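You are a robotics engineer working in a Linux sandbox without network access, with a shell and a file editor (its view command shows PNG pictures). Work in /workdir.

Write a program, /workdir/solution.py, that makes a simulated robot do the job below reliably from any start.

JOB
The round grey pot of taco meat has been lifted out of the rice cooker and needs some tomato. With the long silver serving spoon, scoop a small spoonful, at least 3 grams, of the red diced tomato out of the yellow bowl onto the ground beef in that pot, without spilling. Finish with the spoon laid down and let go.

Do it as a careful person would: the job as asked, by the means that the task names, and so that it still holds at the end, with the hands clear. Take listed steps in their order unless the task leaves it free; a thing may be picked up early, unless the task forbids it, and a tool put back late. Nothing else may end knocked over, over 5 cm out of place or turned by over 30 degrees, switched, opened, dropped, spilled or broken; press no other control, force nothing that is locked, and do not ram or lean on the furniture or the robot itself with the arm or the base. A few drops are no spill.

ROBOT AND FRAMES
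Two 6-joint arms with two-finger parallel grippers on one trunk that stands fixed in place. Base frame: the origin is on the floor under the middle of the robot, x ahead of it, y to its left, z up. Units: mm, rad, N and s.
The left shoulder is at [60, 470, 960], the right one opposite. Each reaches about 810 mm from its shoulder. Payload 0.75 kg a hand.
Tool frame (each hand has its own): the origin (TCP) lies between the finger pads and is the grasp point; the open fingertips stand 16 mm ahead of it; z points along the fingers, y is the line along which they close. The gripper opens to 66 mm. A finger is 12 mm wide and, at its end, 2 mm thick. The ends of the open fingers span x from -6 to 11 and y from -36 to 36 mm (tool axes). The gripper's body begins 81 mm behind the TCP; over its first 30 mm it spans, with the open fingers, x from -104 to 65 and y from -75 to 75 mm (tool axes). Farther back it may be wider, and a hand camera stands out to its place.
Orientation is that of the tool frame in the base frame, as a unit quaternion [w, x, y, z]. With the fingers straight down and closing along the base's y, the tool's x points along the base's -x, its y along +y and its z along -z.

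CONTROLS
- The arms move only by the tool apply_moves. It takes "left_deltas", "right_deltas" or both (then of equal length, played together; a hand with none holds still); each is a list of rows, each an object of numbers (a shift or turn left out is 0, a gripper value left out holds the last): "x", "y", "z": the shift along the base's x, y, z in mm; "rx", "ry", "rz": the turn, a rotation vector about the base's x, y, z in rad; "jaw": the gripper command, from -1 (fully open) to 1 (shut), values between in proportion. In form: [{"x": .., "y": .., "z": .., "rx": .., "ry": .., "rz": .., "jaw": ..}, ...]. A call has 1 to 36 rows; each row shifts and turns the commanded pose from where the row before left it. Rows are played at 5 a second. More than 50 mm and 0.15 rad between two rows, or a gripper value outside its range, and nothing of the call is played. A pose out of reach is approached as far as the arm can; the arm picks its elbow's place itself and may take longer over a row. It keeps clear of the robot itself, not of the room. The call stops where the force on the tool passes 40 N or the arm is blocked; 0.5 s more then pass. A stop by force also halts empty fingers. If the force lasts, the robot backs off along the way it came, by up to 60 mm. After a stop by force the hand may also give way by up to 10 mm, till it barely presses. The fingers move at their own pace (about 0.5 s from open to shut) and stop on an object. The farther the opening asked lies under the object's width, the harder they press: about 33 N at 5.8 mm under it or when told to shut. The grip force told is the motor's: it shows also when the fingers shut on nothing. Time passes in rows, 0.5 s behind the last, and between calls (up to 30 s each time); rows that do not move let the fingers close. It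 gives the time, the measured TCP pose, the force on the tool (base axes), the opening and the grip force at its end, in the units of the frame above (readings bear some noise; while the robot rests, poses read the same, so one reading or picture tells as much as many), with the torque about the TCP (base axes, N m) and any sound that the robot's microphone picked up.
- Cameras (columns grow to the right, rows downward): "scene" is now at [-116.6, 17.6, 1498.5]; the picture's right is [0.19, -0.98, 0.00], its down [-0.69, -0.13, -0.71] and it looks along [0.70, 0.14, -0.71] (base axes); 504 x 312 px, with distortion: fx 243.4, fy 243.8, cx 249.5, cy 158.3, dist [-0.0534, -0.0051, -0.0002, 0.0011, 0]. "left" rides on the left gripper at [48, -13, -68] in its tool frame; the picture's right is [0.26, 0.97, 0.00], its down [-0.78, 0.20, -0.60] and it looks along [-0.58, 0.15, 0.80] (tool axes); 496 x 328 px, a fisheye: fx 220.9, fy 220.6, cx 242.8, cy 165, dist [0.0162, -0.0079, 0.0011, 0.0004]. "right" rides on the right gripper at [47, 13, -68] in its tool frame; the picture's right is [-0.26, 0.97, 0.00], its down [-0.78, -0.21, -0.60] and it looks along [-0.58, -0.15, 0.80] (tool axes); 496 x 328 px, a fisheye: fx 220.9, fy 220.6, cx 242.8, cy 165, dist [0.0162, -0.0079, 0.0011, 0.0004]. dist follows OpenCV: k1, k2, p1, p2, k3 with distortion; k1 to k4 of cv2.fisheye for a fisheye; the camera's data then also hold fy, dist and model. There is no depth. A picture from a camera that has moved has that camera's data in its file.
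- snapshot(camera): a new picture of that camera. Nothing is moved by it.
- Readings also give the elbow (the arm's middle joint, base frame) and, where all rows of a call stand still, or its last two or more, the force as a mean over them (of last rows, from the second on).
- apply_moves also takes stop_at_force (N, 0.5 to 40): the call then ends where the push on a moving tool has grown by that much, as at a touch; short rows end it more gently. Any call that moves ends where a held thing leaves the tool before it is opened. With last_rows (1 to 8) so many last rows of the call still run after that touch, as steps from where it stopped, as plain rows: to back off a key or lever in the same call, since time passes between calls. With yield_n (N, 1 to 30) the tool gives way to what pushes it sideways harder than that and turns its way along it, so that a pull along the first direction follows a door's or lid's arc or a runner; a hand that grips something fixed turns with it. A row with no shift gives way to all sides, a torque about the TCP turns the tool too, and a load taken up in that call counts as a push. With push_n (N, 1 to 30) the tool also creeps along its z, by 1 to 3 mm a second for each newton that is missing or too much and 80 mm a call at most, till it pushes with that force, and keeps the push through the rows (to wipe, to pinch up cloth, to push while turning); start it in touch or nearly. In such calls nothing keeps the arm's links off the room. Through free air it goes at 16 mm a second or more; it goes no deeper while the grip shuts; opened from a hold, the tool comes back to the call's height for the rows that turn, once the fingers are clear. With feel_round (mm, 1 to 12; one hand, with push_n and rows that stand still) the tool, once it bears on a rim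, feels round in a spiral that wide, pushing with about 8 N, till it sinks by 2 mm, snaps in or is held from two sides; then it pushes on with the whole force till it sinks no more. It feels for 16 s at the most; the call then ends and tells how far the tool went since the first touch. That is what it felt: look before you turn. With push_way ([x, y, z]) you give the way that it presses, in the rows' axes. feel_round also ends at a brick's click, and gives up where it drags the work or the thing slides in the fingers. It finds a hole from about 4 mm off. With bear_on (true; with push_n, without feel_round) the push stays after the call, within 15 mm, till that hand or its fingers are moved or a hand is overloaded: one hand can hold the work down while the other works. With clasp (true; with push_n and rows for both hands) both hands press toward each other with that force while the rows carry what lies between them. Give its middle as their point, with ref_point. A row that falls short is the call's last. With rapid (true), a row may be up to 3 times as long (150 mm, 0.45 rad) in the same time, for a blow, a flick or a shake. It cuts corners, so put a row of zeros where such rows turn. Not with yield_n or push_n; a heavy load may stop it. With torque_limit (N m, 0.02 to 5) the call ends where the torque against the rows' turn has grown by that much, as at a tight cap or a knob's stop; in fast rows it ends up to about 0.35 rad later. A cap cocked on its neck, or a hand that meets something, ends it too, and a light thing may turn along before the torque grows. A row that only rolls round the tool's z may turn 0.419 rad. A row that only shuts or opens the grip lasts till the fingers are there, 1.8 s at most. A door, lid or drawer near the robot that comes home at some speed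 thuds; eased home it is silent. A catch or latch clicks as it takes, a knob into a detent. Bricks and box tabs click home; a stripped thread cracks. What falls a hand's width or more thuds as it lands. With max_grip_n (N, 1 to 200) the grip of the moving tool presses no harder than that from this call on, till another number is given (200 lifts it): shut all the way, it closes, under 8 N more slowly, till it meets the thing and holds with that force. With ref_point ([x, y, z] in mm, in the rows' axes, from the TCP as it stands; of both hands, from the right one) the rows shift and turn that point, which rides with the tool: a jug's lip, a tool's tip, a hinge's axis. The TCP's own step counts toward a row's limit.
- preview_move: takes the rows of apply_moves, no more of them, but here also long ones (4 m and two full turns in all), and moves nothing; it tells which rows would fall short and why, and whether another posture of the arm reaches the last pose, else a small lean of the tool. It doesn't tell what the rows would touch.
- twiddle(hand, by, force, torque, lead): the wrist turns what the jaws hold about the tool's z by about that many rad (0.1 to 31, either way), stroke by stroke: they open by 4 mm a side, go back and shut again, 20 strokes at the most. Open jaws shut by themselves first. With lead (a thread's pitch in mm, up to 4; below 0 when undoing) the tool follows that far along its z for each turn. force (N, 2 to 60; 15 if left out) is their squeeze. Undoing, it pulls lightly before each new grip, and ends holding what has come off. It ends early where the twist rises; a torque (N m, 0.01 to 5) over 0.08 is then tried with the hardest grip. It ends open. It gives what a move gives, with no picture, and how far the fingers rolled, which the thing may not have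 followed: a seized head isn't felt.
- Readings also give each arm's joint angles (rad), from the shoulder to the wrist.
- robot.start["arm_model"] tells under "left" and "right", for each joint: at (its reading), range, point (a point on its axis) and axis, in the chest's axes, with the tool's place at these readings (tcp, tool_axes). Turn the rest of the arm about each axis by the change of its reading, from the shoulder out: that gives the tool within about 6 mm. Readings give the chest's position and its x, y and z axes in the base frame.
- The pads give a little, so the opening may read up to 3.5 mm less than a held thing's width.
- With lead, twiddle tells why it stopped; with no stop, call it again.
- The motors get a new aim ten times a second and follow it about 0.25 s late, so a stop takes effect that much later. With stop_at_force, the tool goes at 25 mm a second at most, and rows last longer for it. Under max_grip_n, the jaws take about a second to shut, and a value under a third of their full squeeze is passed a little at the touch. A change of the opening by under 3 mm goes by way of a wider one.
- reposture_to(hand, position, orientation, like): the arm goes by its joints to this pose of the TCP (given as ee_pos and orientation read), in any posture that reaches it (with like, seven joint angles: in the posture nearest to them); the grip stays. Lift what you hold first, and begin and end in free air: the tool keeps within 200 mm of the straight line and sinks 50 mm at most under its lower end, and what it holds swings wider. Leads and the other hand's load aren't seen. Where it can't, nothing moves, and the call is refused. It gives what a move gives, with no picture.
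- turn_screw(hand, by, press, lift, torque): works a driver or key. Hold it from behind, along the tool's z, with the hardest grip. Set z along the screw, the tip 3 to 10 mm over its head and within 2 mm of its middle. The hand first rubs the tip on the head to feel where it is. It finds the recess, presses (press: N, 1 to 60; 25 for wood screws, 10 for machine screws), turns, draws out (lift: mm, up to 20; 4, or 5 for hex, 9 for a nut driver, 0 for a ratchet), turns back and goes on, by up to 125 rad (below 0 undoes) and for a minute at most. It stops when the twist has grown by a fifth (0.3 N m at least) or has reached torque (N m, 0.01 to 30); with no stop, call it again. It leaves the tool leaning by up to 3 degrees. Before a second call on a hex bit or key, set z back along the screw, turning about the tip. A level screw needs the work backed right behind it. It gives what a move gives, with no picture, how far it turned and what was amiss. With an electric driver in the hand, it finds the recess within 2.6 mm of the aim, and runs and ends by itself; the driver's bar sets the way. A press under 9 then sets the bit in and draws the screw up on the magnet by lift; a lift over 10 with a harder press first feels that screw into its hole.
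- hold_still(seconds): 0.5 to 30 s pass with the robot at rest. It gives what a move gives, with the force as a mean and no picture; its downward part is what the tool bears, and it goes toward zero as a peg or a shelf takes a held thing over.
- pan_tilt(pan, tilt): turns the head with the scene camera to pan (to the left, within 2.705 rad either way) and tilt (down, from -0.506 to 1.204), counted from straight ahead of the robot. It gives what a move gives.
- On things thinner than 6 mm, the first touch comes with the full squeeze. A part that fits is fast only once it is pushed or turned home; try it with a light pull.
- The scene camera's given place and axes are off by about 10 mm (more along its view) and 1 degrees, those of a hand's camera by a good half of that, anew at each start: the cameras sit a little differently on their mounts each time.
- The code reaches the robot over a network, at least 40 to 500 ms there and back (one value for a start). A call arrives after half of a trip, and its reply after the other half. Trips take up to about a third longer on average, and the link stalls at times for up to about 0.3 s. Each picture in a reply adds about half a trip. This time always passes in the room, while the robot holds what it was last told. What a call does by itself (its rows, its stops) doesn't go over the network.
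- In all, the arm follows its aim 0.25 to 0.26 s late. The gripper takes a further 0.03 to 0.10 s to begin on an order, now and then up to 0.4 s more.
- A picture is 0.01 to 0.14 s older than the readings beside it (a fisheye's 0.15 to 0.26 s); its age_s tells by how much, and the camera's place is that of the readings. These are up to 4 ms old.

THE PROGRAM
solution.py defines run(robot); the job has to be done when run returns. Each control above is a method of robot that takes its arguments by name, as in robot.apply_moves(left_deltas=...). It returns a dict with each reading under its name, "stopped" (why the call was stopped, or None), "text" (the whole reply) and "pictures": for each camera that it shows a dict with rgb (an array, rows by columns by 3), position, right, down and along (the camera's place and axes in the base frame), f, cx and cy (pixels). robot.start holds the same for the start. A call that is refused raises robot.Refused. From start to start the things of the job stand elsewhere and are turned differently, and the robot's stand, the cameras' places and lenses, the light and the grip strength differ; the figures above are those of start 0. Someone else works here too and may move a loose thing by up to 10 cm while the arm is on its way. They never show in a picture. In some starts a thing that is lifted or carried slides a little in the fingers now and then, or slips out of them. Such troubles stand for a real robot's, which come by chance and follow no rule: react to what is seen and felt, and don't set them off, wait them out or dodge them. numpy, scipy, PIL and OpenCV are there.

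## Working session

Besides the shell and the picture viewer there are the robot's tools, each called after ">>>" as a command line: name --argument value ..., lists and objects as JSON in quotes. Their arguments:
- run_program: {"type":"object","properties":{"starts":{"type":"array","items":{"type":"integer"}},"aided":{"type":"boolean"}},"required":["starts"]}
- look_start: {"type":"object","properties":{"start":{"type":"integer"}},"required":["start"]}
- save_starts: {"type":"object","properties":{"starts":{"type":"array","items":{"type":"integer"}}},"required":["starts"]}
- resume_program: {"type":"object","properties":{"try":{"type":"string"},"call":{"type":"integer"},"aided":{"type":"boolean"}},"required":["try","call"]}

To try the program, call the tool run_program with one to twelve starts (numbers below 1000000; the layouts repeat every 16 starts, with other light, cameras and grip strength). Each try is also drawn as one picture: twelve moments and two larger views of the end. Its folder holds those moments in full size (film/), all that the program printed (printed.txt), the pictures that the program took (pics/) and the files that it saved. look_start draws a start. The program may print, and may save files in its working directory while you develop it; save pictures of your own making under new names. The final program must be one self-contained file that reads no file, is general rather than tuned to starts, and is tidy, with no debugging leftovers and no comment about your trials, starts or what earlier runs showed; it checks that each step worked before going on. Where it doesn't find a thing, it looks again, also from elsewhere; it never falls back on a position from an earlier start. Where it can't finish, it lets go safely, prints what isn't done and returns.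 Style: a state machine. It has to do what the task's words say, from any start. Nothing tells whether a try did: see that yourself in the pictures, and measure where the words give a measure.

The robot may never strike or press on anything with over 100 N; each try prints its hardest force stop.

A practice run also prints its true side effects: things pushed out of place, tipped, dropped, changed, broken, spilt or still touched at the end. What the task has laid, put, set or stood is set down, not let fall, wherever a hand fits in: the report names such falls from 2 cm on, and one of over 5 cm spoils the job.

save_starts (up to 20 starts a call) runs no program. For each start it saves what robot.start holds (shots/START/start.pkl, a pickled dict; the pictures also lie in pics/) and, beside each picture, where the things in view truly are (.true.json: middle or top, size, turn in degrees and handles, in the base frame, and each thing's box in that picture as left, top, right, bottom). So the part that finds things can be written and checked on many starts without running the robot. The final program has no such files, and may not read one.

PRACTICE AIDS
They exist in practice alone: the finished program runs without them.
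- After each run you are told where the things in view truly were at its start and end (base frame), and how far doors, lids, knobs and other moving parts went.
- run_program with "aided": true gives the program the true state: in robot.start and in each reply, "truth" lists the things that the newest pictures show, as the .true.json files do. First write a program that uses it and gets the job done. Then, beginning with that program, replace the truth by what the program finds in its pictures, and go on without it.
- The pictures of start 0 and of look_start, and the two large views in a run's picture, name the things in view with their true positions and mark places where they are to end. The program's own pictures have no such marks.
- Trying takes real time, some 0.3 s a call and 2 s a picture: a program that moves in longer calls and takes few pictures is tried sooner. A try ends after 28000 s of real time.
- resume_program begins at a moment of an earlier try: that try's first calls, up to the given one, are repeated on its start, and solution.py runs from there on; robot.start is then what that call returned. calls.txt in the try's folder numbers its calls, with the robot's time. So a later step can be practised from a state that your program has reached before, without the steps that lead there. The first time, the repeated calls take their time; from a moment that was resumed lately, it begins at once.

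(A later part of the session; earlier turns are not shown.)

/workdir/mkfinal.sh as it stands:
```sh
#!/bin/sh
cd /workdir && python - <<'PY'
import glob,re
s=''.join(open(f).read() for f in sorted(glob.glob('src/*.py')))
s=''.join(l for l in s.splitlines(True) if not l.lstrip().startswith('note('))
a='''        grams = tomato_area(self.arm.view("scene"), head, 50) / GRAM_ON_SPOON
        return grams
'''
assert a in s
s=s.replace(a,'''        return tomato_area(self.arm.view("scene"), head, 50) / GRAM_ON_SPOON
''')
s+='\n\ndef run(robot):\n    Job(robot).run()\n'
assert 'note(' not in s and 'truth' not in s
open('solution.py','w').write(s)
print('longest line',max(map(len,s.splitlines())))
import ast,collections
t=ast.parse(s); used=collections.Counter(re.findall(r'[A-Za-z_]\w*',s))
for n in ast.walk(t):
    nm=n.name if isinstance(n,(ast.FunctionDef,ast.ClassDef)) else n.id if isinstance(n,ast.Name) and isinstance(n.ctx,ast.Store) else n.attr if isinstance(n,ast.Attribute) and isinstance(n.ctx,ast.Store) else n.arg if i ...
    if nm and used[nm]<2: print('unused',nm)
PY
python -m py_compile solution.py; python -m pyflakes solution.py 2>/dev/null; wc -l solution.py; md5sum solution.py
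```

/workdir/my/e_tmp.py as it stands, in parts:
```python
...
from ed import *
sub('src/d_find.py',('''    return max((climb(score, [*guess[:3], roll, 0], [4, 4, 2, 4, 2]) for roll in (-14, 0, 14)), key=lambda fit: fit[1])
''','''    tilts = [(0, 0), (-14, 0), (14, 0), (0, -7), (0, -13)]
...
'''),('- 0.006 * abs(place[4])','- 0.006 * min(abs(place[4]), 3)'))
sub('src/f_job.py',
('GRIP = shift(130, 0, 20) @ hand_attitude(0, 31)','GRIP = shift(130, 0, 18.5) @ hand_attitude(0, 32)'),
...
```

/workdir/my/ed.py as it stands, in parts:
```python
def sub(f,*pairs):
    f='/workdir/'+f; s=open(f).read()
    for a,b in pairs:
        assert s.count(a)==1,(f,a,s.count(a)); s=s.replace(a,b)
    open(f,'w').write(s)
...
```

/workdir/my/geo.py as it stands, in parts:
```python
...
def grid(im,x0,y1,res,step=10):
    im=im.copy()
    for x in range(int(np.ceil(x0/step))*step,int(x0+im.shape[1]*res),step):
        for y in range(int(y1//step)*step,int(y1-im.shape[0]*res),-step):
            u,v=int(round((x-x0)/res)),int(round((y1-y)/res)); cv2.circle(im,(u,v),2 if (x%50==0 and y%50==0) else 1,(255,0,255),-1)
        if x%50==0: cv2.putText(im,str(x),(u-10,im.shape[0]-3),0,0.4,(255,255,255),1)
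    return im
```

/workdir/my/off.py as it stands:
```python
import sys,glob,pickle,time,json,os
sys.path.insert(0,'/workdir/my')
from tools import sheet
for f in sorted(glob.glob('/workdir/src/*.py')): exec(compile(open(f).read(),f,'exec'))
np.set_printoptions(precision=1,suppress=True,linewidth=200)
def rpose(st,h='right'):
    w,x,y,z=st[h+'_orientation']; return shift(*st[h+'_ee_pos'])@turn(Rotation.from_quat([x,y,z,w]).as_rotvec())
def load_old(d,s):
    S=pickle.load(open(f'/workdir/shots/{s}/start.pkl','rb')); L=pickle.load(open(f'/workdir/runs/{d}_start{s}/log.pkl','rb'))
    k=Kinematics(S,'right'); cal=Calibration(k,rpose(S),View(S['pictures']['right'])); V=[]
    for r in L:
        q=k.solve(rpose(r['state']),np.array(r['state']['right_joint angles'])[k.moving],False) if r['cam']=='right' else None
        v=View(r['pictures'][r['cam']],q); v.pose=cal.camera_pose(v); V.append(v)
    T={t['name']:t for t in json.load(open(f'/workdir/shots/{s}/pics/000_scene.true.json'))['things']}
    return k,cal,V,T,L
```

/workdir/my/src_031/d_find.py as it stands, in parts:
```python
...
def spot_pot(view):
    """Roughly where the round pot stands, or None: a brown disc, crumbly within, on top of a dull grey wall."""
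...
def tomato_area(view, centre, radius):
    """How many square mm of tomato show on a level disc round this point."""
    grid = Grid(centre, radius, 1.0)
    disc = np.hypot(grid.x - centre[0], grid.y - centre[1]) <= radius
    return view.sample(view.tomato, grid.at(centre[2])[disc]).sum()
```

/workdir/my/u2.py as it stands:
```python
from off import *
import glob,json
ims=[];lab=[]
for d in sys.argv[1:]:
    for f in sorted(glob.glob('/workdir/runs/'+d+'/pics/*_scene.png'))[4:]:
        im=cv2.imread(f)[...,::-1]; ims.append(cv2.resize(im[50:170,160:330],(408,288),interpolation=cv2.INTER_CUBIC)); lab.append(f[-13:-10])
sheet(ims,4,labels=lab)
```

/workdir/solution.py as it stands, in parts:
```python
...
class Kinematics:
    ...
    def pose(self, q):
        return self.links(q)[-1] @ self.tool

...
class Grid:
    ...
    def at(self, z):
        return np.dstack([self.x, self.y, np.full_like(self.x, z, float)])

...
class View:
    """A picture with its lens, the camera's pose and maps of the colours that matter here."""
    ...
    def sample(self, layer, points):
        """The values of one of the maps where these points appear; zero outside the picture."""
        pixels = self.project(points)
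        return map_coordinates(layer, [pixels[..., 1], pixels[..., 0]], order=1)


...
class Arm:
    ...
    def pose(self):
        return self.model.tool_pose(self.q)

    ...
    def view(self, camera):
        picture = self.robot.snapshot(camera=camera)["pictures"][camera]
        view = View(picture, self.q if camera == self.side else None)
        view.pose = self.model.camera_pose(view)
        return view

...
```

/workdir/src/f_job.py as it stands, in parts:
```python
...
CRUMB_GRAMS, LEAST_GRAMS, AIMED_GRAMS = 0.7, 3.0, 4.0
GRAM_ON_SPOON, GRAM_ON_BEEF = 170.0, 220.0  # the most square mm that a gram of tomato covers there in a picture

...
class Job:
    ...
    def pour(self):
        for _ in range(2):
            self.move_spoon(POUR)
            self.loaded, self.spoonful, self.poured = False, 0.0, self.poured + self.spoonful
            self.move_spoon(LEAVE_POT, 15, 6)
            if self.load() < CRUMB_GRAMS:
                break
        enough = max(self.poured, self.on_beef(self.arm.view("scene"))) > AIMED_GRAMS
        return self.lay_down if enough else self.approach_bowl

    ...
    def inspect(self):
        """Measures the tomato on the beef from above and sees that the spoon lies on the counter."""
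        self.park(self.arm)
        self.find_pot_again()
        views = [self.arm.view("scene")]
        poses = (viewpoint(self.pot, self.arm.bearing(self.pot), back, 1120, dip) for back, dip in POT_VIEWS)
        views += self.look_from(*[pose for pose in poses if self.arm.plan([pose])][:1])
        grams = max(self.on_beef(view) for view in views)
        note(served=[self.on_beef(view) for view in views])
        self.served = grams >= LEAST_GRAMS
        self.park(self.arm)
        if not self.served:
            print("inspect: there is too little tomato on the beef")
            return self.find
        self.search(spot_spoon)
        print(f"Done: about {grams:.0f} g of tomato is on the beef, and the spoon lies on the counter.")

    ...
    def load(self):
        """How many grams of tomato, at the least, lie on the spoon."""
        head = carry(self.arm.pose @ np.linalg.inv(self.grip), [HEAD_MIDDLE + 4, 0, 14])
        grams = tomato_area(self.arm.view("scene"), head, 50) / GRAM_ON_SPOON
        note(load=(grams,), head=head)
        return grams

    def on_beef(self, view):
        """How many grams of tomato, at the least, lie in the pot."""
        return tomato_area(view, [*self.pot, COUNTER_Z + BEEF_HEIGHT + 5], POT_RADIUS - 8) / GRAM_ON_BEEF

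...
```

View /workdir/my/v.png

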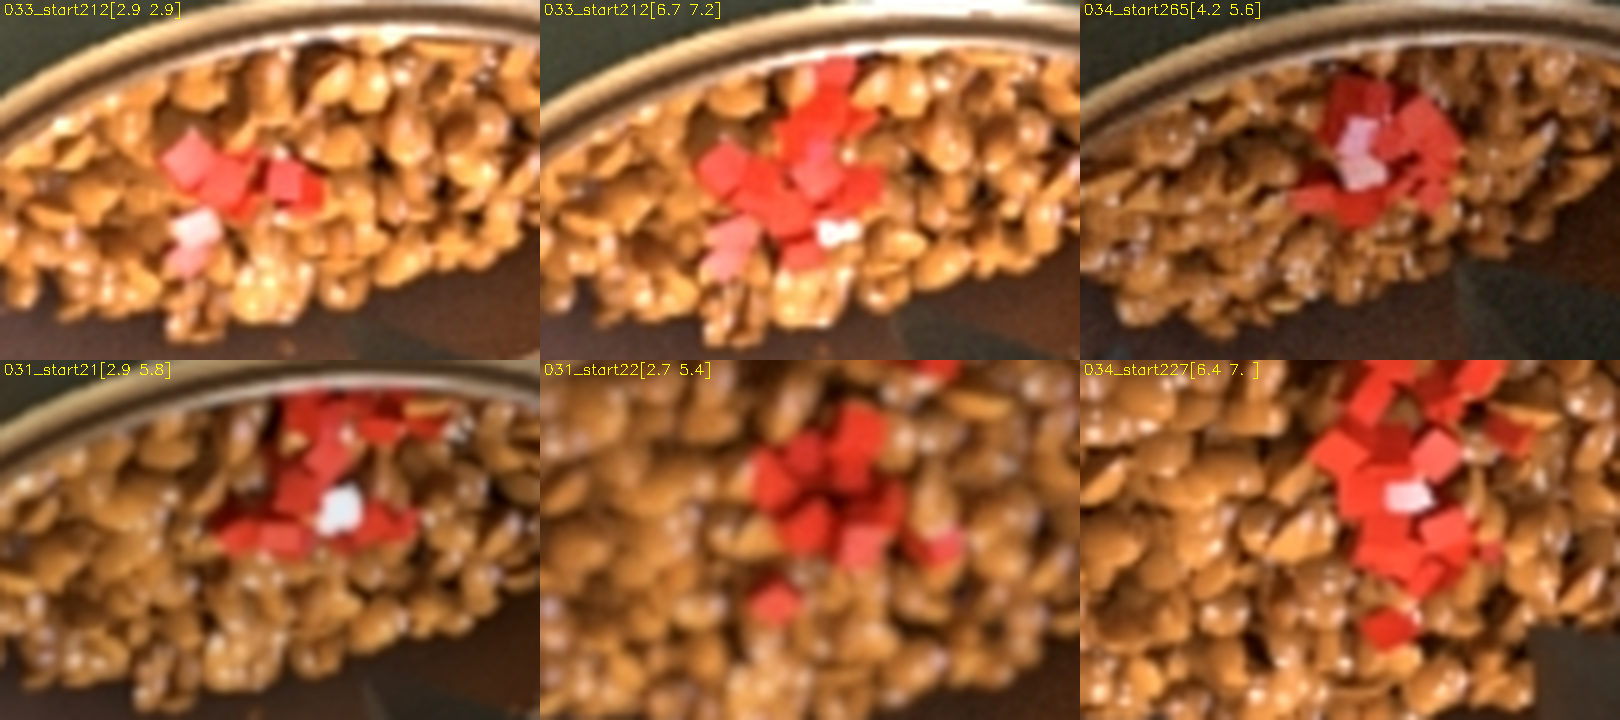

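```bash
cd /workdir/my && python - <<'EOF'
from ed import *
sub('src/d_find.py',('''    """How many square mm of tomato show on a level disc round this point."""
''','''    """How many square mm of tomato, measured across the line of sight, show on a level disc round this point."""
'''),
('''    return view.sample(view.tomato, grid.at(centre[2])[disc]).sum()
''','''    sight = view.pose[:3, 3] - centre
    return view.sample(view.tomato, grid.at(centre[2])[disc]).sum() * sight[2] / np.linalg.norm(sight)
'''))
sub('src/f_job.py',
('GRAM_ON_SPOON, GRAM_ON_BEEF = 170.0, 220.0  # the most square mm that a gram of tomato covers there in a picture',
 'GRAM_ON_SPOON, GRAM_ON_BEEF = 90.0, 200.0  # the square mm that a gram of the dice shows: heaped, and lying singly'),
('''        enough = max(self.poured, self.on_beef(self.arm.view("scene"))) > AIMED_GRAMS
''','''        enough = self.poured > AIMED_GRAMS or self.on_beef(self.arm.view("scene")) >= LEAST_GRAMS
'''),
('"""How many grams of tomato, at the least, lie on the spoon."""','"""Roughly how many grams of tomato lie on the spoon."""'),
('Done: about {grams:.0f} g of tomato is on the beef','Done: {grams:.1f} g of tomato or more is on the beef'))
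EOF
cat > u3.py <<'EOF'
from off import *
import glob,json
def pic(f):
    d=json.load(open(f[:-4]+'.json')); d['rgb']=cv2.imread(f)[...,::-1].copy(); return d
for D in sorted(glob.glob('/workdir/runs/%s*/pics/'%sys.argv[1])):
    v=View(pic(sorted(glob.glob(D+'*_scene.png'))[-1])); h=View(pic(sorted(glob.glob(D+'*_right.png'))[-1])); p=spot_pot(v)
    print(D.split('/')[3],[round(float(tomato_area(x,np.r_[p,996],86)/GRAM_ON_BEEF),1) for x in (v,h)],end='; ')
EOF
python u3.py 032; echo; python u3.py 034; echo; cd .. && ./mkfinal.sh && sed -n '/^# -.* the job/,/def clear_view/p' solution.py | head -40
```

```text
032_start200 [2.0, 4.7]; 032_start201 [3.4, 0.9]; 032_start202 [3.9, 4.6]; 032_start203 [4.4, 5.8]; 032_start204 [3.0, 3.0]; 032_start205 [3.4, 4.2]; 032_start206 [6.3, 7.8]; 032_start207 [4.0, 4.5]; 032_start208 [4.7, 6.7]; 032_start209 [3.4, 5.0]; 032_start210 [5.4, 5.1]; 032_start211 [2.2, 5.4]; 
034_start217 [6.4, 6.5]; 034_start218 [6.3, 6.0]; 034_start220 [4.7, 7.1]; 034_start222 [4.9, 4.8]; 034_start227 [4.7, 5.3]; 034_start265 [2.8, 2.6]; 
longest line 119
1002 solution.py
f90f25e9a581f5eeda46556749d2bcc3  solution.py
# ---------------------------------------------------------------------------------------- the job

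TRAVEL_Z = 1150.0
EASY_ELBOW = 0.85
HEAD_AIMS = [(-0.15, 0.75), (-0.45, 0.8), (0.15, 0.65), (-0.2, 1.0)]
LOOKOUTS = [(330, -300), (280, -130), (400, -130)]
POT_VIEWS = [(20, 90), (40, 80), (60, 70), (90, 60), (130, 50), (180, 45)]  # how far back, the fingers' dip

GRIP = shift(130, 0, 18.5) @ hand_attitude(0, 32)  # the hand's pose on the spoon
WIDE_OPENING = 30.0
HANDLE_SLOPE, HANDLE_TAPER = 0.18, 0.07
CRUMB_GRAMS, LEAST_GRAMS, AIMED_GRAMS = 0.7, 3.0, 4.0
GRAM_ON_SPOON, GRAM_ON_BEEF = 90.0, 200.0  # the square mm that a gram of the dice shows: heaped, and lying singly

# Ways of the spoon's leading edge: how far past the vessel's middle, how high over the counter, how far tipped.
HOVER = [(20, 150, 5)]
DIP = [(0, 90, 15), (-5, 62, 45), (-25, 45, 85)]
ENTRY = [(-32, 26, 85)]
STROKE = [(-24, 8, 82), (-8, 6, 68), (8, 6, 55), (22, 6, 45), (32, 8, 36), (40, 13, 28), (44, 22, 20), (44, 30, 15)]
RAISE = [(33, 44, 10), (22, 64, 6), (15, 105, -4)]
LEVEL = [(15, 170, -24), (15, 172, -12)]
OVER_POT = [(10, 175, -10)]
POUR = [(0, 150, 10), (-10, 124, 35), (-12, 114, 70), (-15, 112, 110), (-15, 140, 110)]
LEAVE_POT = [(0, 170, 40), (10, 180, 0)]


class Tipping:
    """Tips the spoon over a point of its edge, sideways to the arm, where the wrist has room to turn.

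    skew is the angle between the spoon's length and the way it is tipped; short draws it toward the arm.
    """

    def __init__(self, centre, bearing, skew, short=0.0):
        self.frame = shift(*centre, COUNTER_Z) @ attitude(bearing) @ shift(2 - short) @ attitude(87)
        angle = np.arctan(28.5 / 46 * np.tan(np.radians(skew)))
        self.edge = attitude(-skew) @ shift(-222 - 46 * np.cos(angle), -28.5 * np.sin(angle), -17)

    def poses(self, way):
        return [self.frame @ shift(ahead, 0, height) @ attitude(0, tipped) for ahead, height, tipped in way]
```

```bash
cd /workdir && cp solution.py my/final_v2.py && cp -r src my/src_v2
```

```text
(no output)
```

>>> run_program --starts '[1000,1001,1002,1003,1004,1005,1006,1007,1008,1009,1010,1011]'

```text
start 1000: the program ran to its end; ended at 158 s after 74 calls; force stops 0; side effects: none; picture: runs/035_start1000/film.png
truly, at the start (base frame, mm): serving spoon middle [340.0, -143.0, 910.0], turned 0.0 degrees; tomato bowl middle [520.0, -180.0, 926.0], turned -90.0 degrees; inner pot middle [507.0, 12.0, 962.0], turned 179.0 degrees; small bowl middle [570.0, 445.0, 920.0], turned -90.0 degrees; taco shell middle [602.0, 573.0, 932.0], turned 4.0 degrees; taco shell middle [602.0, 645.0, 932.0], turned 1.0 degrees; taco platter middle [602.0, 645.0, 907.0], turned -89.0 degrees; taco shell middle [602.0, 717.0, 932.0], turned -2.0 degrees; utensil drawer middle [446.0, 406.0, 742.0], slid to 0.0 (shut 0.0, open 340.0); measuring jug middle [772.0, 492.0, 973.0], turned 110.0 degrees; potato wedge bag middle [708.0, 221.0, 920.0]
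truly, at the end (base frame, mm): serving spoon middle [340.0, -116.0, 910.0], turned 0.0 degrees; tomato bowl middle [520.0, -180.0, 926.0], turned -90.0 degrees; inner pot middle [507.0, 12.0, 962.0], turned 179.0 degrees; black air fryer plug middle [540.0, -638.0, 1062.0], turned -180.0 degrees; small bowl middle [570.0, 445.0, 920.0], turned -90.0 degrees; taco shell middle [602.0, 573.0, 932.0], turned 4.0 degrees; cooking spoon middle [655.0, -365.0, 915.0], turned 68.0 degrees; utensil drawer middle [446.0, 406.0, 742.0], slid to 0.0 (shut 0.0, open 340.0); packet drawer middle [446.0, -439.0, 742.0], slid to 0.0 (shut 0.0, open 340.0)
truly, parts that move: utensil drawer slides from 0 (shut) to 340 (open) mm: 0 at the start, 0 to 0 on the way, 0 at the end; packet drawer slides from 0 (shut) to 340 (open) mm: 0 at the start, 0 to 0 on the way, 0 at the end; linen drawer slides from 0 (shut) to 340 (open) mm: 0 at the start, 0 to 0 on the way, 0 at the end; warm button slides from 0 (shut) to 2 (open) mm: -0 at the start, -0 to -0 on the way, -0 at the end; lid release button slides from 0 (shut) to 4 (open) mm: -0 at the start, -0 to -0 on the way, -0 at the end; cook button slides from 0 (shut) to 2 (open) mm: -0 at the start, -0 to -0 on the way, -0 at the end; rice cooker lid turns from 0 (shut) to 91 (open) degrees: 91 at the start, 91 to 91 on the way, 91 at the end; black air fryer heat dial turns from 0 (shut) to 240 (open) degrees: 0 at the start, 0 to 0 on the way, 0 at the end
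Done: 5.4 g of tomato or more is on the beef, and the spoon lies on the counter.

start 1001: the program ran to its end; ended at 144 s after 74 calls; force stops 0; side effects: none; picture: runs/035_start1001/film.png
truly, at the start (base frame, mm): serving spoon middle [440.0, -143.0, 910.0], turned 0.0 degrees; tomato bowl middle [620.0, -180.0, 926.0], turned -90.0 degrees; inner pot middle [604.0, 61.0, 962.0], turned 86.0 degrees
truly, at the end (base frame, mm): serving spoon middle [439.0, -119.0, 910.0], turned -1.0 degrees; tomato bowl middle [620.0, -180.0, 926.0], turned -90.0 degrees; inner pot middle [604.0, 61.0, 962.0], turned 86.0 degrees; small bowl middle [670.0, 445.0, 920.0], turned -90.0 degrees
truly, parts that move: linen drawer slides from 0 (shut) to 340 (open) mm: 0 at the start, 0 to 0 on the way, 0 at the end; packet drawer slides from 0 (shut) to 340 (open) mm: 0 at the start, 0 to 0 on the way, 0 at the end; lid release button slides from 0 (shut) to 4 (open) mm: -0 at the start, -0 to -0 on the way, -0 at the end; rice cooker lid turns from 0 (shut) to 91 (open) degrees: 91 at the start, 91 to 91 on the way, 91 at the end; cook button slides from 0 (shut) to 2 (open) mm: -0 at the start, -0 to -0 on the way, -0 at the end; warm button slides from 0 (shut) to 2 (open) mm: -0 at the start, -0 to -0 on the way, -0 at the end; black air fryer heat dial turns from 0 (shut) to 240 (open) degrees: 0 at the start, 0 to 0 on the way, 0 at the end
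Done: 3.6 g of tomato or more is on the beef, and the spoon lies on the counter.

start 1002: the program ran to its end; ended at 155 s after 77 calls; force stops 0; side effects: none; picture: runs/035_start1002/film.png
truly, at the start (base frame, mm): serving spoon middle [390.0, -143.0, 910.0], turned 0.0 degrees; tomato bowl middle [570.0, -180.0, 926.0], turned -90.0 degrees; inner pot middle [564.0, 47.0, 962.0], turned 180.0 degrees
truly, at the end (base frame, mm): serving spoon middle [393.0, -115.0, 910.0], turned 1.0 degrees; tomato bowl middle [569.0, -179.0, 926.0], turned -89.0 degrees; inner pot middle [564.0, 47.0, 962.0], turned 180.0 degrees; small bowl middle [620.0, 445.0, 920.0], turned -90.0 degrees
truly, parts that move: linen drawer slides from 0 (shut) to 340 (open) mm: 0 at the start, 0 to 0 on the way, 0 at the end; packet drawer slides from 0 (shut) to 340 (open) mm: 0 at the start, 0 to 0 on the way, 0 at the end; lid release button slides from 0 (shut) to 4 (open) mm: -0 at the start, -0 to -0 on the way, -0 at the end; cook button slides from 0 (shut) to 2 (open) mm: -0 at the start, -0 to -0 on the way, -0 at the end; warm button slides from 0 (shut) to 2 (open) mm: -0 at the start, -0 to -0 on the way, -0 at the end; black air fryer heat dial turns from 0 (shut) to 240 (open) degrees: 0 at the start, 0 to 0 on the way, 0 at the end; rice cooker lid turns from 0 (shut) to 91 (open) degrees: 91 at the start, 91 to 91 on the way, 91 at the end
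Done: 4.6 g of tomato or more is on the beef, and the spoon lies on the counter.

start 1003: the program ran to its end; ended at 248 s after 143 calls; force stops 0; side effects: none; picture: runs/035_start1003/film.png
truly, at the start (base frame, mm): serving spoon middle [440.0, -193.0, 910.0], turned 0.0 degrees; tomato bowl middle [620.0, -230.0, 926.0], turned -90.0 degrees; inner pot middle [602.0, 6.0, 962.0], turned -84.0 degrees; small bowl middle [670.0, 395.0, 920.0], turned -90.0 degrees; taco shell middle [702.0, 523.0, 932.0], turned 4.0 degrees; taco shell middle [702.0, 595.0, 932.0], turned 1.0 degrees; taco platter middle [702.0, 595.0, 907.0], turned -89.0 degrees; taco shell middle [702.0, 667.0, 932.0], turned -2.0 degrees; utensil drawer middle [546.0, 356.0, 742.0], slid to 0.0 (shut 0.0, open 340.0)
truly, at the end (base frame, mm): serving spoon middle [606.0, -333.0, 953.0], turned 84.0 degrees; tomato bowl middle [617.0, -234.0, 926.0], turned -94.0 degrees; inner pot middle [602.0, 6.0, 962.0], turned -84.0 degrees; small bowl middle [670.0, 395.0, 920.0], turned -90.0 degrees
truly, parts that move: utensil drawer slides from 0 (shut) to 340 (open) mm: 0 at the start, 0 to 0 on the way, 0 at the end; packet drawer slides from 0 (shut) to 340 (open) mm: 0 at the start, 0 to 0 on the way, 0 at the end; linen drawer slides from 0 (shut) to 340 (open) mm: 0 at the start, 0 to 0 on the way, 0 at the end; cook button slides from 0 (shut) to 2 (open) mm: -0 at the start, -0 to -0 on the way, -0 at the end; warm button slides from 0 (shut) to 2 (open) mm: -0 at the start, -0 to -0 on the way, -0 at the end; lid release button slides from 0 (shut) to 4 (open) mm: -0 at the start, -0 to -0 on the way, -0 at the end; rice cooker lid turns from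 0 (shut) to 91 (open) degrees: 91 at the start, 91 to 91 on the way, 91 at the end; black air fryer heat dial turns from 0 (shut) to 240 (open) degrees: 0 at the start, 0 to 0 on the way, 0 at the end
approach_bowl: the spoon is not held by the edges of its handle
approach_bowl: the spoon sits badly in the fingers
tip_back: the right arm stopped: stopped in row 8 (right hand): the held thing left the tool; the commanded pose is now the measured one
Done: 3.0 g of tomato or more is on the beef, and the spoon lies on the counter.

start 1004: the program ran to its end; ended at 127 s after 68 calls; force stops 0; side effects: none; picture: runs/035_start1004/film.png
truly, at the start (base frame, mm): serving spoon middle [440.0, -143.0, 910.0], turned 0.0 degrees; tomato bowl middle [620.0, -180.0, 926.0], turned -90.0 degrees; inner pot middle [598.0, 48.0, 962.0], turned -173.0 degrees
truly, at the end (base frame, mm): serving spoon middle [444.0, -120.0, 910.0], turned 0.0 degrees; tomato bowl middle [619.0, -178.0, 926.0], turned -91.0 degrees; inner pot middle [598.0, 48.0, 962.0], turned -173.0 degrees; small bowl middle [670.0, 445.0, 920.0], turned -90.0 degrees
truly, parts that move: linen drawer slides from 0 (shut) to 340 (open) mm: 0 at the start, 0 to 0 on the way, 0 at the end; packet drawer slides from 0 (shut) to 340 (open) mm: 0 at the start, 0 to 0 on the way, 0 at the end; lid release button slides from 0 (shut) to 4 (open) mm: -0 at the start, -0 to -0 on the way, -0 at the end; cook button slides from 0 (shut) to 2 (open) mm: -0 at the start, -0 to -0 on the way, -0 at the end; warm button slides from 0 (shut) to 2 (open) mm: -0 at the start, -0 to -0 on the way, -0 at the end; black air fryer heat dial turns from 0 (shut) to 240 (open) degrees: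 0 at the start, 0 to 0 on the way, 0 at the end; rice cooker lid turns from 0 (shut) to 91 (open) degrees: 91 at the start, 91 to 91 on the way, 91 at the end
Done: 5.5 g of tomato or more is on the beef, and the spoon lies on the counter.

start 1005: the program ran to its end; ended at 236 s after 126 calls; force stops 0; side effects: none; picture: runs/035_start1005/film.png
truly, at the start (base frame, mm): serving spoon middle [340.0, -143.0, 910.0], turned 0.0 degrees; tomato bowl middle [520.0, -180.0, 926.0], turned -90.0 degrees; inner pot middle [510.0, 31.0, 962.0], turned 89.0 degrees; lid release button middle [685.0, 30.0, 1028.0], slid to -0.0 (shut 0.0, open 4.0); linen drawer middle [446.0, -16.0, 742.0], slid to 0.0 (shut 0.0, open 340.0)
truly, at the end (base frame, mm): serving spoon middle [335.0, -116.0, 910.0], turned 0.0 degrees; tomato bowl middle [520.0, -180.0, 926.0], turned -90.0 degrees; inner pot middle [510.0, 31.0, 962.0], turned 89.0 degrees; small bowl middle [570.0, 445.0, 920.0], turned -90.0 degrees; black air fryer plug middle [540.0, -638.0, 1062.0], turned -180.0 degrees; taco shell middle [602.0, 573.0, 932.0], turned 4.0 degrees; utensil drawer middle [446.0, 406.0, 742.0], slid to 0.0 (shut 0.0, open 340.0); cooking spoon middle [655.0, -365.0, 915.0], turned 68.0 degrees
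truly, parts that move: lid release button slides from 0 (shut) to 4 (open) mm: -0 at the start, -0 to -0 on the way, -0 at the end; linen drawer slides from 0 (shut) to 340 (open) mm: 0 at the start, 0 to 0 on the way, 0 at the end; utensil drawer slides from 0 (shut) to 340 (open) mm: 0 at the start, 0 to 0 on the way, 0 at the end; packet drawer slides from 0 (shut) to 340 (open) mm: 0 at the start, 0 to 0 on the way, 0 at the end; warm button slides from 0 (shut) to 2 (open) mm: -0 at the start, -0 to -0 on the way, -0 at the end; rice cooker lid turns from 0 (shut) to 91 (open) degrees: 91 at the start, 91 to 91 on the way, 91 at the end; cook button slides from 0 (shut) to 2 (open) mm: -0 at the start, -0 to -0 on the way, -0 at the end; black air fryer heat dial turns from 0 (shut) to 240 (open) degrees: 0 at the start, 0 to 0 on the way, 0 at the end
scoop: the spoon sits badly in the fingers
Done: 6.3 g of tomato or more is on the beef, and the spoon lies on the counter.

start 1006: the program ran to its end; ended at 146 s after 80 calls; force stops 0; side effects: none; picture: runs/035_start1006/film.png
truly, at the start (base frame, mm): serving spoon middle [440.0, -143.0, 910.0], turned 0.0 degrees; tomato bowl middle [620.0, -180.0, 926.0], turned -90.0 degrees; inner pot middle [596.0, 29.0, 962.0], turned -80.0 degrees
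truly, at the end (base frame, mm): serving spoon middle [440.0, -115.0, 910.0], turned 1.0 degrees; tomato bowl middle [619.0, -179.0, 926.0], turned -90.0 degrees; inner pot middle [596.0, 29.0, 962.0], turned -80.0 degrees; small bowl middle [670.0, 445.0, 920.0], turned -90.0 degrees
truly, parts that move: packet drawer slides from 0 (shut) to 340 (open) mm: 0 at the start, 0 to 0 on the way, 0 at the end; linen drawer slides from 0 (shut) to 340 (open) mm: 0 at the start, 0 to 0 on the way, 0 at the end; lid release button slides from 0 (shut) to 4 (open) mm: -0 at the start, -0 to -0 on the way, -0 at the end; cook button slides from 0 (shut) to 2 (open) mm: -0 at the start, -0 to -0 on the way, -0 at the end; warm button slides from 0 (shut) to 2 (open) mm: -0 at the start, -0 to -0 on the way, -0 at the end; black air fryer heat dial turns from 0 (shut) to 240 (open) degrees: 0 at the start, 0 to 0 on the way, 0 at the end; rice cooker lid turns from 0 (shut) to 91 (open) degrees: 91 at the start, 91 to 91 on the way, 91 at the end
Done: 6.3 g of tomato or more is on the beef, and the spoon lies on the counter.

start 1007: the program ran to its end; ended at 129 s after 74 calls; force stops 0; side effects: none; picture: runs/035_start1007/film.png
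truly, at the start (base frame, mm): serving spoon middle [390.0, -193.0, 910.0], turned 0.0 degrees; tomato bowl middle [570.0, -230.0, 926.0], turned -90.0 degrees; inner pot middle [561.0, -33.0, 962.0], turned 2.0 degrees
truly, at the end (base frame, mm): serving spoon middle [381.0, -164.0, 909.0], turned 1.0 degrees; tomato bowl middle [569.0, -233.0, 926.0], turned -88.0 degrees; inner pot middle [561.0, -33.0, 962.0], turned 2.0 degrees; small bowl middle [620.0, 395.0, 920.0], turned -90.0 degrees; black air fryer plug middle [590.0, -688.0, 1062.0], turned -180.0 degrees; taco shell middle [652.0, 523.0, 932.0], turned 4.0 degrees
truly, parts that move: packet drawer slides from 0 (shut) to 340 (open) mm: 0 at the start, 0 to 0 on the way, 0 at the end; linen drawer slides from 0 (shut) to 340 (open) mm: 0 at the start, 0 to 0 on the way, 0 at the end; lid release button slides from 0 (shut) to 4 (open) mm: -0 at the start, -0 to -0 on the way, -0 at the end; rice cooker lid turns from 0 (shut) to 91 (open) degrees: 91 at the start, 91 to 91 on the way, 91 at the end; black air fryer heat dial turns from 0 (shut) to 240 (open) degrees: 0 at the start, 0 to 0 on the way, 0 at the end; cook button slides from 0 (shut) to 2 (open) mm: -0 at the start, -0 to -0 on the way, -0 at the end; warm button slides from 0 (shut) to 2 (open) mm: -0 at the start, -0 to -0 on the way, -0 at the end
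Done: 4.4 g of tomato or more is on the beef, and the spoon lies on the counter.

start 1008: the program ran to its end; ended at 136 s after 78 calls; force stops 0; side effects: none; picture: runs/035_start1008/film.png
truly, at the start (base frame, mm): serving spoon middle [440.0, -143.0, 910.0], turned 0.0 degrees; tomato bowl middle [620.0, -180.0, 926.0], turned -90.0 degrees; inner pot middle [596.0, 17.0, 962.0], turned 12.0 degrees
truly, at the end (base frame, mm): serving spoon middle [443.0, -111.0, 910.0], turned 1.0 degrees; tomato bowl middle [620.0, -180.0, 926.0], turned -90.0 degrees; inner pot middle [596.0, 17.0, 962.0], turned 12.0 degrees; small bowl middle [670.0, 445.0, 920.0], turned -90.0 degrees
truly, parts that move: packet drawer slides from 0 (shut) to 340 (open) mm: 0 at the start, 0 to 0 on the way, 0 at the end; linen drawer slides from 0 (shut) to 340 (open) mm: 0 at the start, 0 to 0 on the way, 0 at the end; lid release button slides from 0 (shut) to 4 (open) mm: -0 at the start, -0 to -0 on the way, -0 at the end; cook button slides from 0 (shut) to 2 (open) mm: -0 at the start, -0 to -0 on the way, -0 at the end; warm button slides from 0 (shut) to 2 (open) mm: -0 at the start, -0 to -0 on the way, -0 at the end; black air fryer heat dial turns from 0 (shut) to 240 (open) degrees: 0 at the start, 0 to 0 on the way, 0 at the end; rice cooker lid turns from 0 (shut) to 91 (open) degrees: 91 at the start, 91 to 91 on the way, 91 at the end
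Done: 5.8 g of tomato or more is on the beef, and the spoon lies on the counter.

start 1009: the program ran to its end; ended at 140 s after 74 calls; force stops 0; side effects: none; picture: runs/035_start1009/film.png
truly, at the start (base frame, mm): serving spoon middle [340.0, -143.0, 910.0], turned 0.0 degrees; tomato bowl middle [520.0, -180.0, 926.0], turned -90.0 degrees; inner pot middle [501.0, 8.0, 962.0], turned -89.0 degrees; small bowl middle [570.0, 445.0, 920.0], turned -90.0 degrees; taco shell middle [602.0, 573.0, 932.0], turned 4.0 degrees; taco shell middle [602.0, 645.0, 932.0], turned 1.0 degrees; taco platter middle [602.0, 645.0, 907.0], turned -89.0 degrees; taco shell middle [602.0, 717.0, 932.0], turned -2.0 degrees; utensil drawer middle [446.0, 406.0, 742.0], slid to 0.0 (shut 0.0, open 340.0); measuring jug middle [772.0, 492.0, 973.0], turned 110.0 degrees; potato wedge bag middle [708.0, 221.0, 920.0]; cheese bowl middle [760.0, 640.0, 926.0], turned -90.0 degrees
truly, at the end (base frame, mm): serving spoon middle [340.0, -117.0, 910.0], turned -1.0 degrees; tomato bowl middle [519.0, -179.0, 926.0], turned -90.0 degrees; inner pot middle [501.0, 8.0, 962.0], turned -89.0 degrees; small bowl middle [570.0, 445.0, 920.0], turned -90.0 degrees; taco shell middle [602.0, 573.0, 932.0], turned 4.0 degrees; cooking spoon middle [655.0, -365.0, 915.0], turned 68.0 degrees; utensil drawer middle [446.0, 406.0, 742.0], slid to 0.0 (shut 0.0, open 340.0); packet drawer middle [446.0, -439.0, 742.0], slid to 0.0 (shut 0.0, open 340.0)
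truly, parts that move: utensil drawer slides from 0 (shut) to 340 (open) mm: 0 at the start, 0 to 0 on the way, 0 at the end; packet drawer slides from 0 (shut) to 340 (open) mm: 0 at the start, 0 to 0 on the way, 0 at the end; linen drawer slides from 0 (shut) to 340 (open) mm: 0 at the start, 0 to 0 on the way, 0 at the end; lid release button slides from 0 (shut) to 4 (open) mm: -0 at the start, -0 to -0 on the way, -0 at the end; cook button slides from 0 (shut) to 2 (open) mm: -0 at the start, -0 to -0 on the way, -0 at the end; warm button slides from 0 (shut) to 2 (open) mm: -0 at the start, -0 to -0 on the way, -0 at the end; rice cooker lid turns from 0 (shut) to 91 (open) degrees: 91 at the start, 91 to 91 on the way, 91 at the end; black air fryer heat dial turns from 0 (shut) to 240 (open) degrees: 0 at the start, 0 to 0 on the way, 0 at the end
Done: 6.3 g of tomato or more is on the beef, and the spoon lies on the counter.

start 1010: the program ran to its end; ended at 146 s after 77 calls; force stops 0; side effects: none; picture: runs/035_start1010/film.png
truly, at the start (base frame, mm): serving spoon middle [390.0, -143.0, 910.0], turned 0.0 degrees; tomato bowl middle [570.0, -180.0, 926.0], turned -90.0 degrees; inner pot middle [545.0, 43.0, 962.0], turned 5.0 degrees; linen drawer middle [496.0, -16.0, 742.0], slid to 0.0 (shut 0.0, open 340.0)
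truly, at the end (base frame, mm): serving spoon middle [392.0, -112.0, 910.0], turned -1.0 degrees; tomato bowl middle [570.0, -180.0, 926.0], turned -90.0 degrees; inner pot middle [545.0, 43.0, 962.0], turned 5.0 degrees; small bowl middle [620.0, 445.0, 920.0], turned -90.0 degrees
truly, parts that move: linen drawer slides from 0 (shut) to 340 (open) mm: 0 at the start, 0 to 0 on the way, 0 at the end; packet drawer slides from 0 (shut) to 340 (open) mm: 0 at the start, 0 to 0 on the way, 0 at the end; lid release button slides from 0 (shut) to 4 (open) mm: -0 at the start, -0 to -0 on the way, -0 at the end; rice cooker lid turns from 0 (shut) to 91 (open) degrees: 91 at the start, 91 to 91 on the way, 91 at the end; cook button slides from 0 (shut) to 2 (open) mm: -0 at the start, -0 to -0 on the way, -0 at the end; warm button slides from 0 (shut) to 2 (open) mm: -0 at the start, -0 to -0 on the way, -0 at the end; black air fryer heat dial turns from 0 (shut) to 240 (open) degrees: 0 at the start, 0 to 0 on the way, 0 at the end
Done: 5.3 g of tomato or more is on the beef, and the spoon lies on the counter.

start 1011: the program ran to its end; ended at 147 s after 75 calls; force stops 0; side effects: none; picture: runs/035_start1011/film.png
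truly, at the start (base frame, mm): serving spoon middle [340.0, -143.0, 910.0], turned 0.0 degrees; tomato bowl middle [520.0, -180.0, 926.0], turned -90.0 degrees; inner pot middle [506.0, 5.0, 962.0], turned 175.0 degrees; lid release button middle [685.0, 30.0, 1028.0], slid to -0.0 (shut 0.0, open 4.0); linen drawer middle [446.0, -16.0, 742.0], slid to 0.0 (shut 0.0, open 340.0)
truly, at the end (base frame, mm): serving spoon middle [331.0, -124.0, 909.0], turned 1.0 degrees; tomato bowl middle [520.0, -179.0, 926.0], turned -90.0 degrees; inner pot middle [506.0, 5.0, 962.0], turned 175.0 degrees; small bowl middle [570.0, 445.0, 920.0], turned -90.0 degrees; cooking spoon middle [655.0, -365.0, 915.0], turned 68.0 degrees; taco shell middle [602.0, 573.0, 932.0], turned 4.0 degrees; packet drawer middle [446.0, -439.0, 742.0], slid to 0.0 (shut 0.0, open 340.0); utensil drawer middle [446.0, 406.0, 742.0], slid to 0.0 (shut 0.0, open 340.0)
truly, parts that move: lid release button slides from 0 (shut) to 4 (open) mm: -0 at the start, -0 to -0 on the way, -0 at the end; linen drawer slides from 0 (shut) to 340 (open) mm: 0 at the start, 0 to 0 on the way, 0 at the end; utensil drawer slides from 0 (shut) to 340 (open) mm: 0 at the start, 0 to 0 on the way, 0 at the end; packet drawer slides from 0 (shut) to 340 (open) mm: 0 at the start, 0 to 0 on the way, 0 at the end; rice cooker lid turns from 0 (shut) to 91 (open) degrees: 91 at the start, 91 to 91 on the way, 91 at the end; cook button slides from 0 (shut) to 2 (open) mm: -0 at the start, -0 to -0 on the way, -0 at the end; warm button slides from 0 (shut) to 2 (open) mm: -0 at the start, -0 to -0 on the way, -0 at the end; black air fryer heat dial turns from 0 (shut) to 240 (open) degrees: 0 at the start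, 0 to 0 on the way, 0 at the end
Done: 6.4 g of tomato or more is on the beef, and the spoon lies on the counter.
```

View /workdir/runs/035_start1003/film.png

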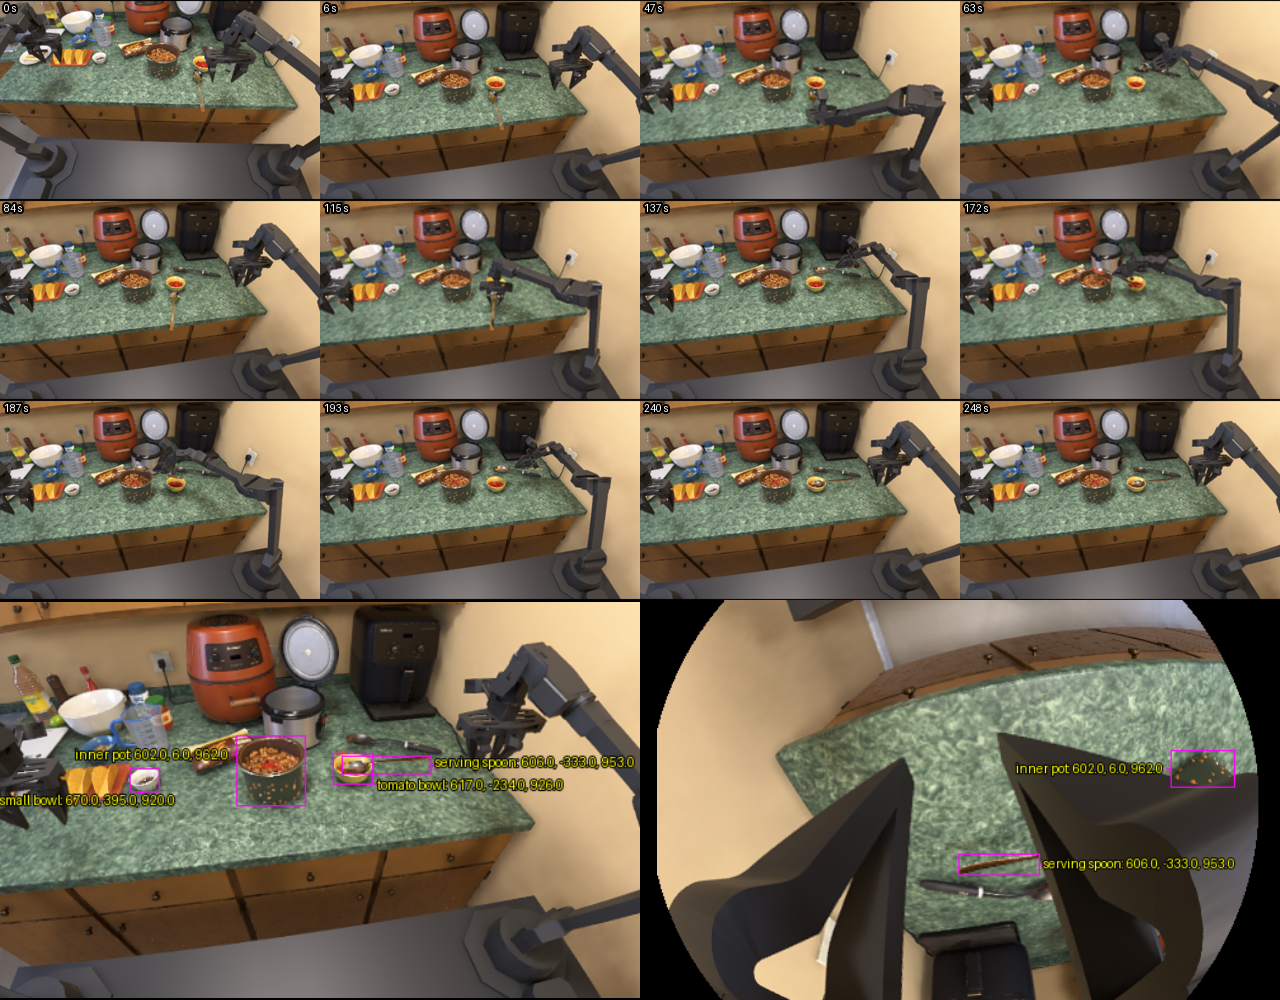

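```bash
cd /workdir/my; python u2.py 035_start1003; cut -c1-60 ../runs/035_start1003/calls.txt | sed -n '85,143p' | tr '\n' ';'
```

```text
85 118.2 s snapshot;86 120.7 s apply_moves;87 121.8 s apply_moves;88 123.0 s hold_still;89 123.1 s snapshot;90 124.5 s apply_moves;91 125.5 s apply_moves;92 126.9 s apply_moves;93 131.4 s apply_moves;94 133.8 s apply_moves;95 137.1 s apply_moves;96 137.2 s snapshot;97 137.5 s snapshot;98 143.1 s apply_moves;99 144.7 s apply_moves;100 152.6 s apply_moves;101 154.7 s apply_moves;102 157.7 s apply_moves;103 161.3 s apply_moves;104 161.5 s snapshot;105 161.7 s snapshot;106 163.9 s apply_moves;107 171.6 s apply_moves;108 171.7 s snapshot;109 179.8 s apply_moves;110 182.7 s apply_moves;111 187.2 s apply_moves;112 187.3 s snapshot;113 187.5 s snapshot;114 190.9 s apply_moves;115 191.0 s snapshot;116 191.3 s snapshot;117 192.6 s apply_moves;118 192.7 s snapshot;119 193.0 s snapshot;120 198.4 s apply_moves;121 200.4 s apply_moves;122 208.3 s apply_moves;123 210.1 s apply_moves;124 213.4 s apply_moves;125 216.9 s apply_moves;126 217.0 s snapshot;127 219.3 s apply_moves;128 220.4 s hold_still;129 220.6 s snapshot;130 222.0 s apply_moves;131 230.0 s apply_moves;132 232.0 s apply_moves;133 233.2 s hold_still;134 234.6 s apply_moves;135 236.1 s apply_moves;136 239.7 s apply_moves;137 239.8 s snapshot;138 240.1 s snapshot;139 243.2 s apply_moves;140 244.3 s hold_still;141 244.4 s snapshot;142 247.4 s apply_moves;143 247.5 s snapshot;
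```

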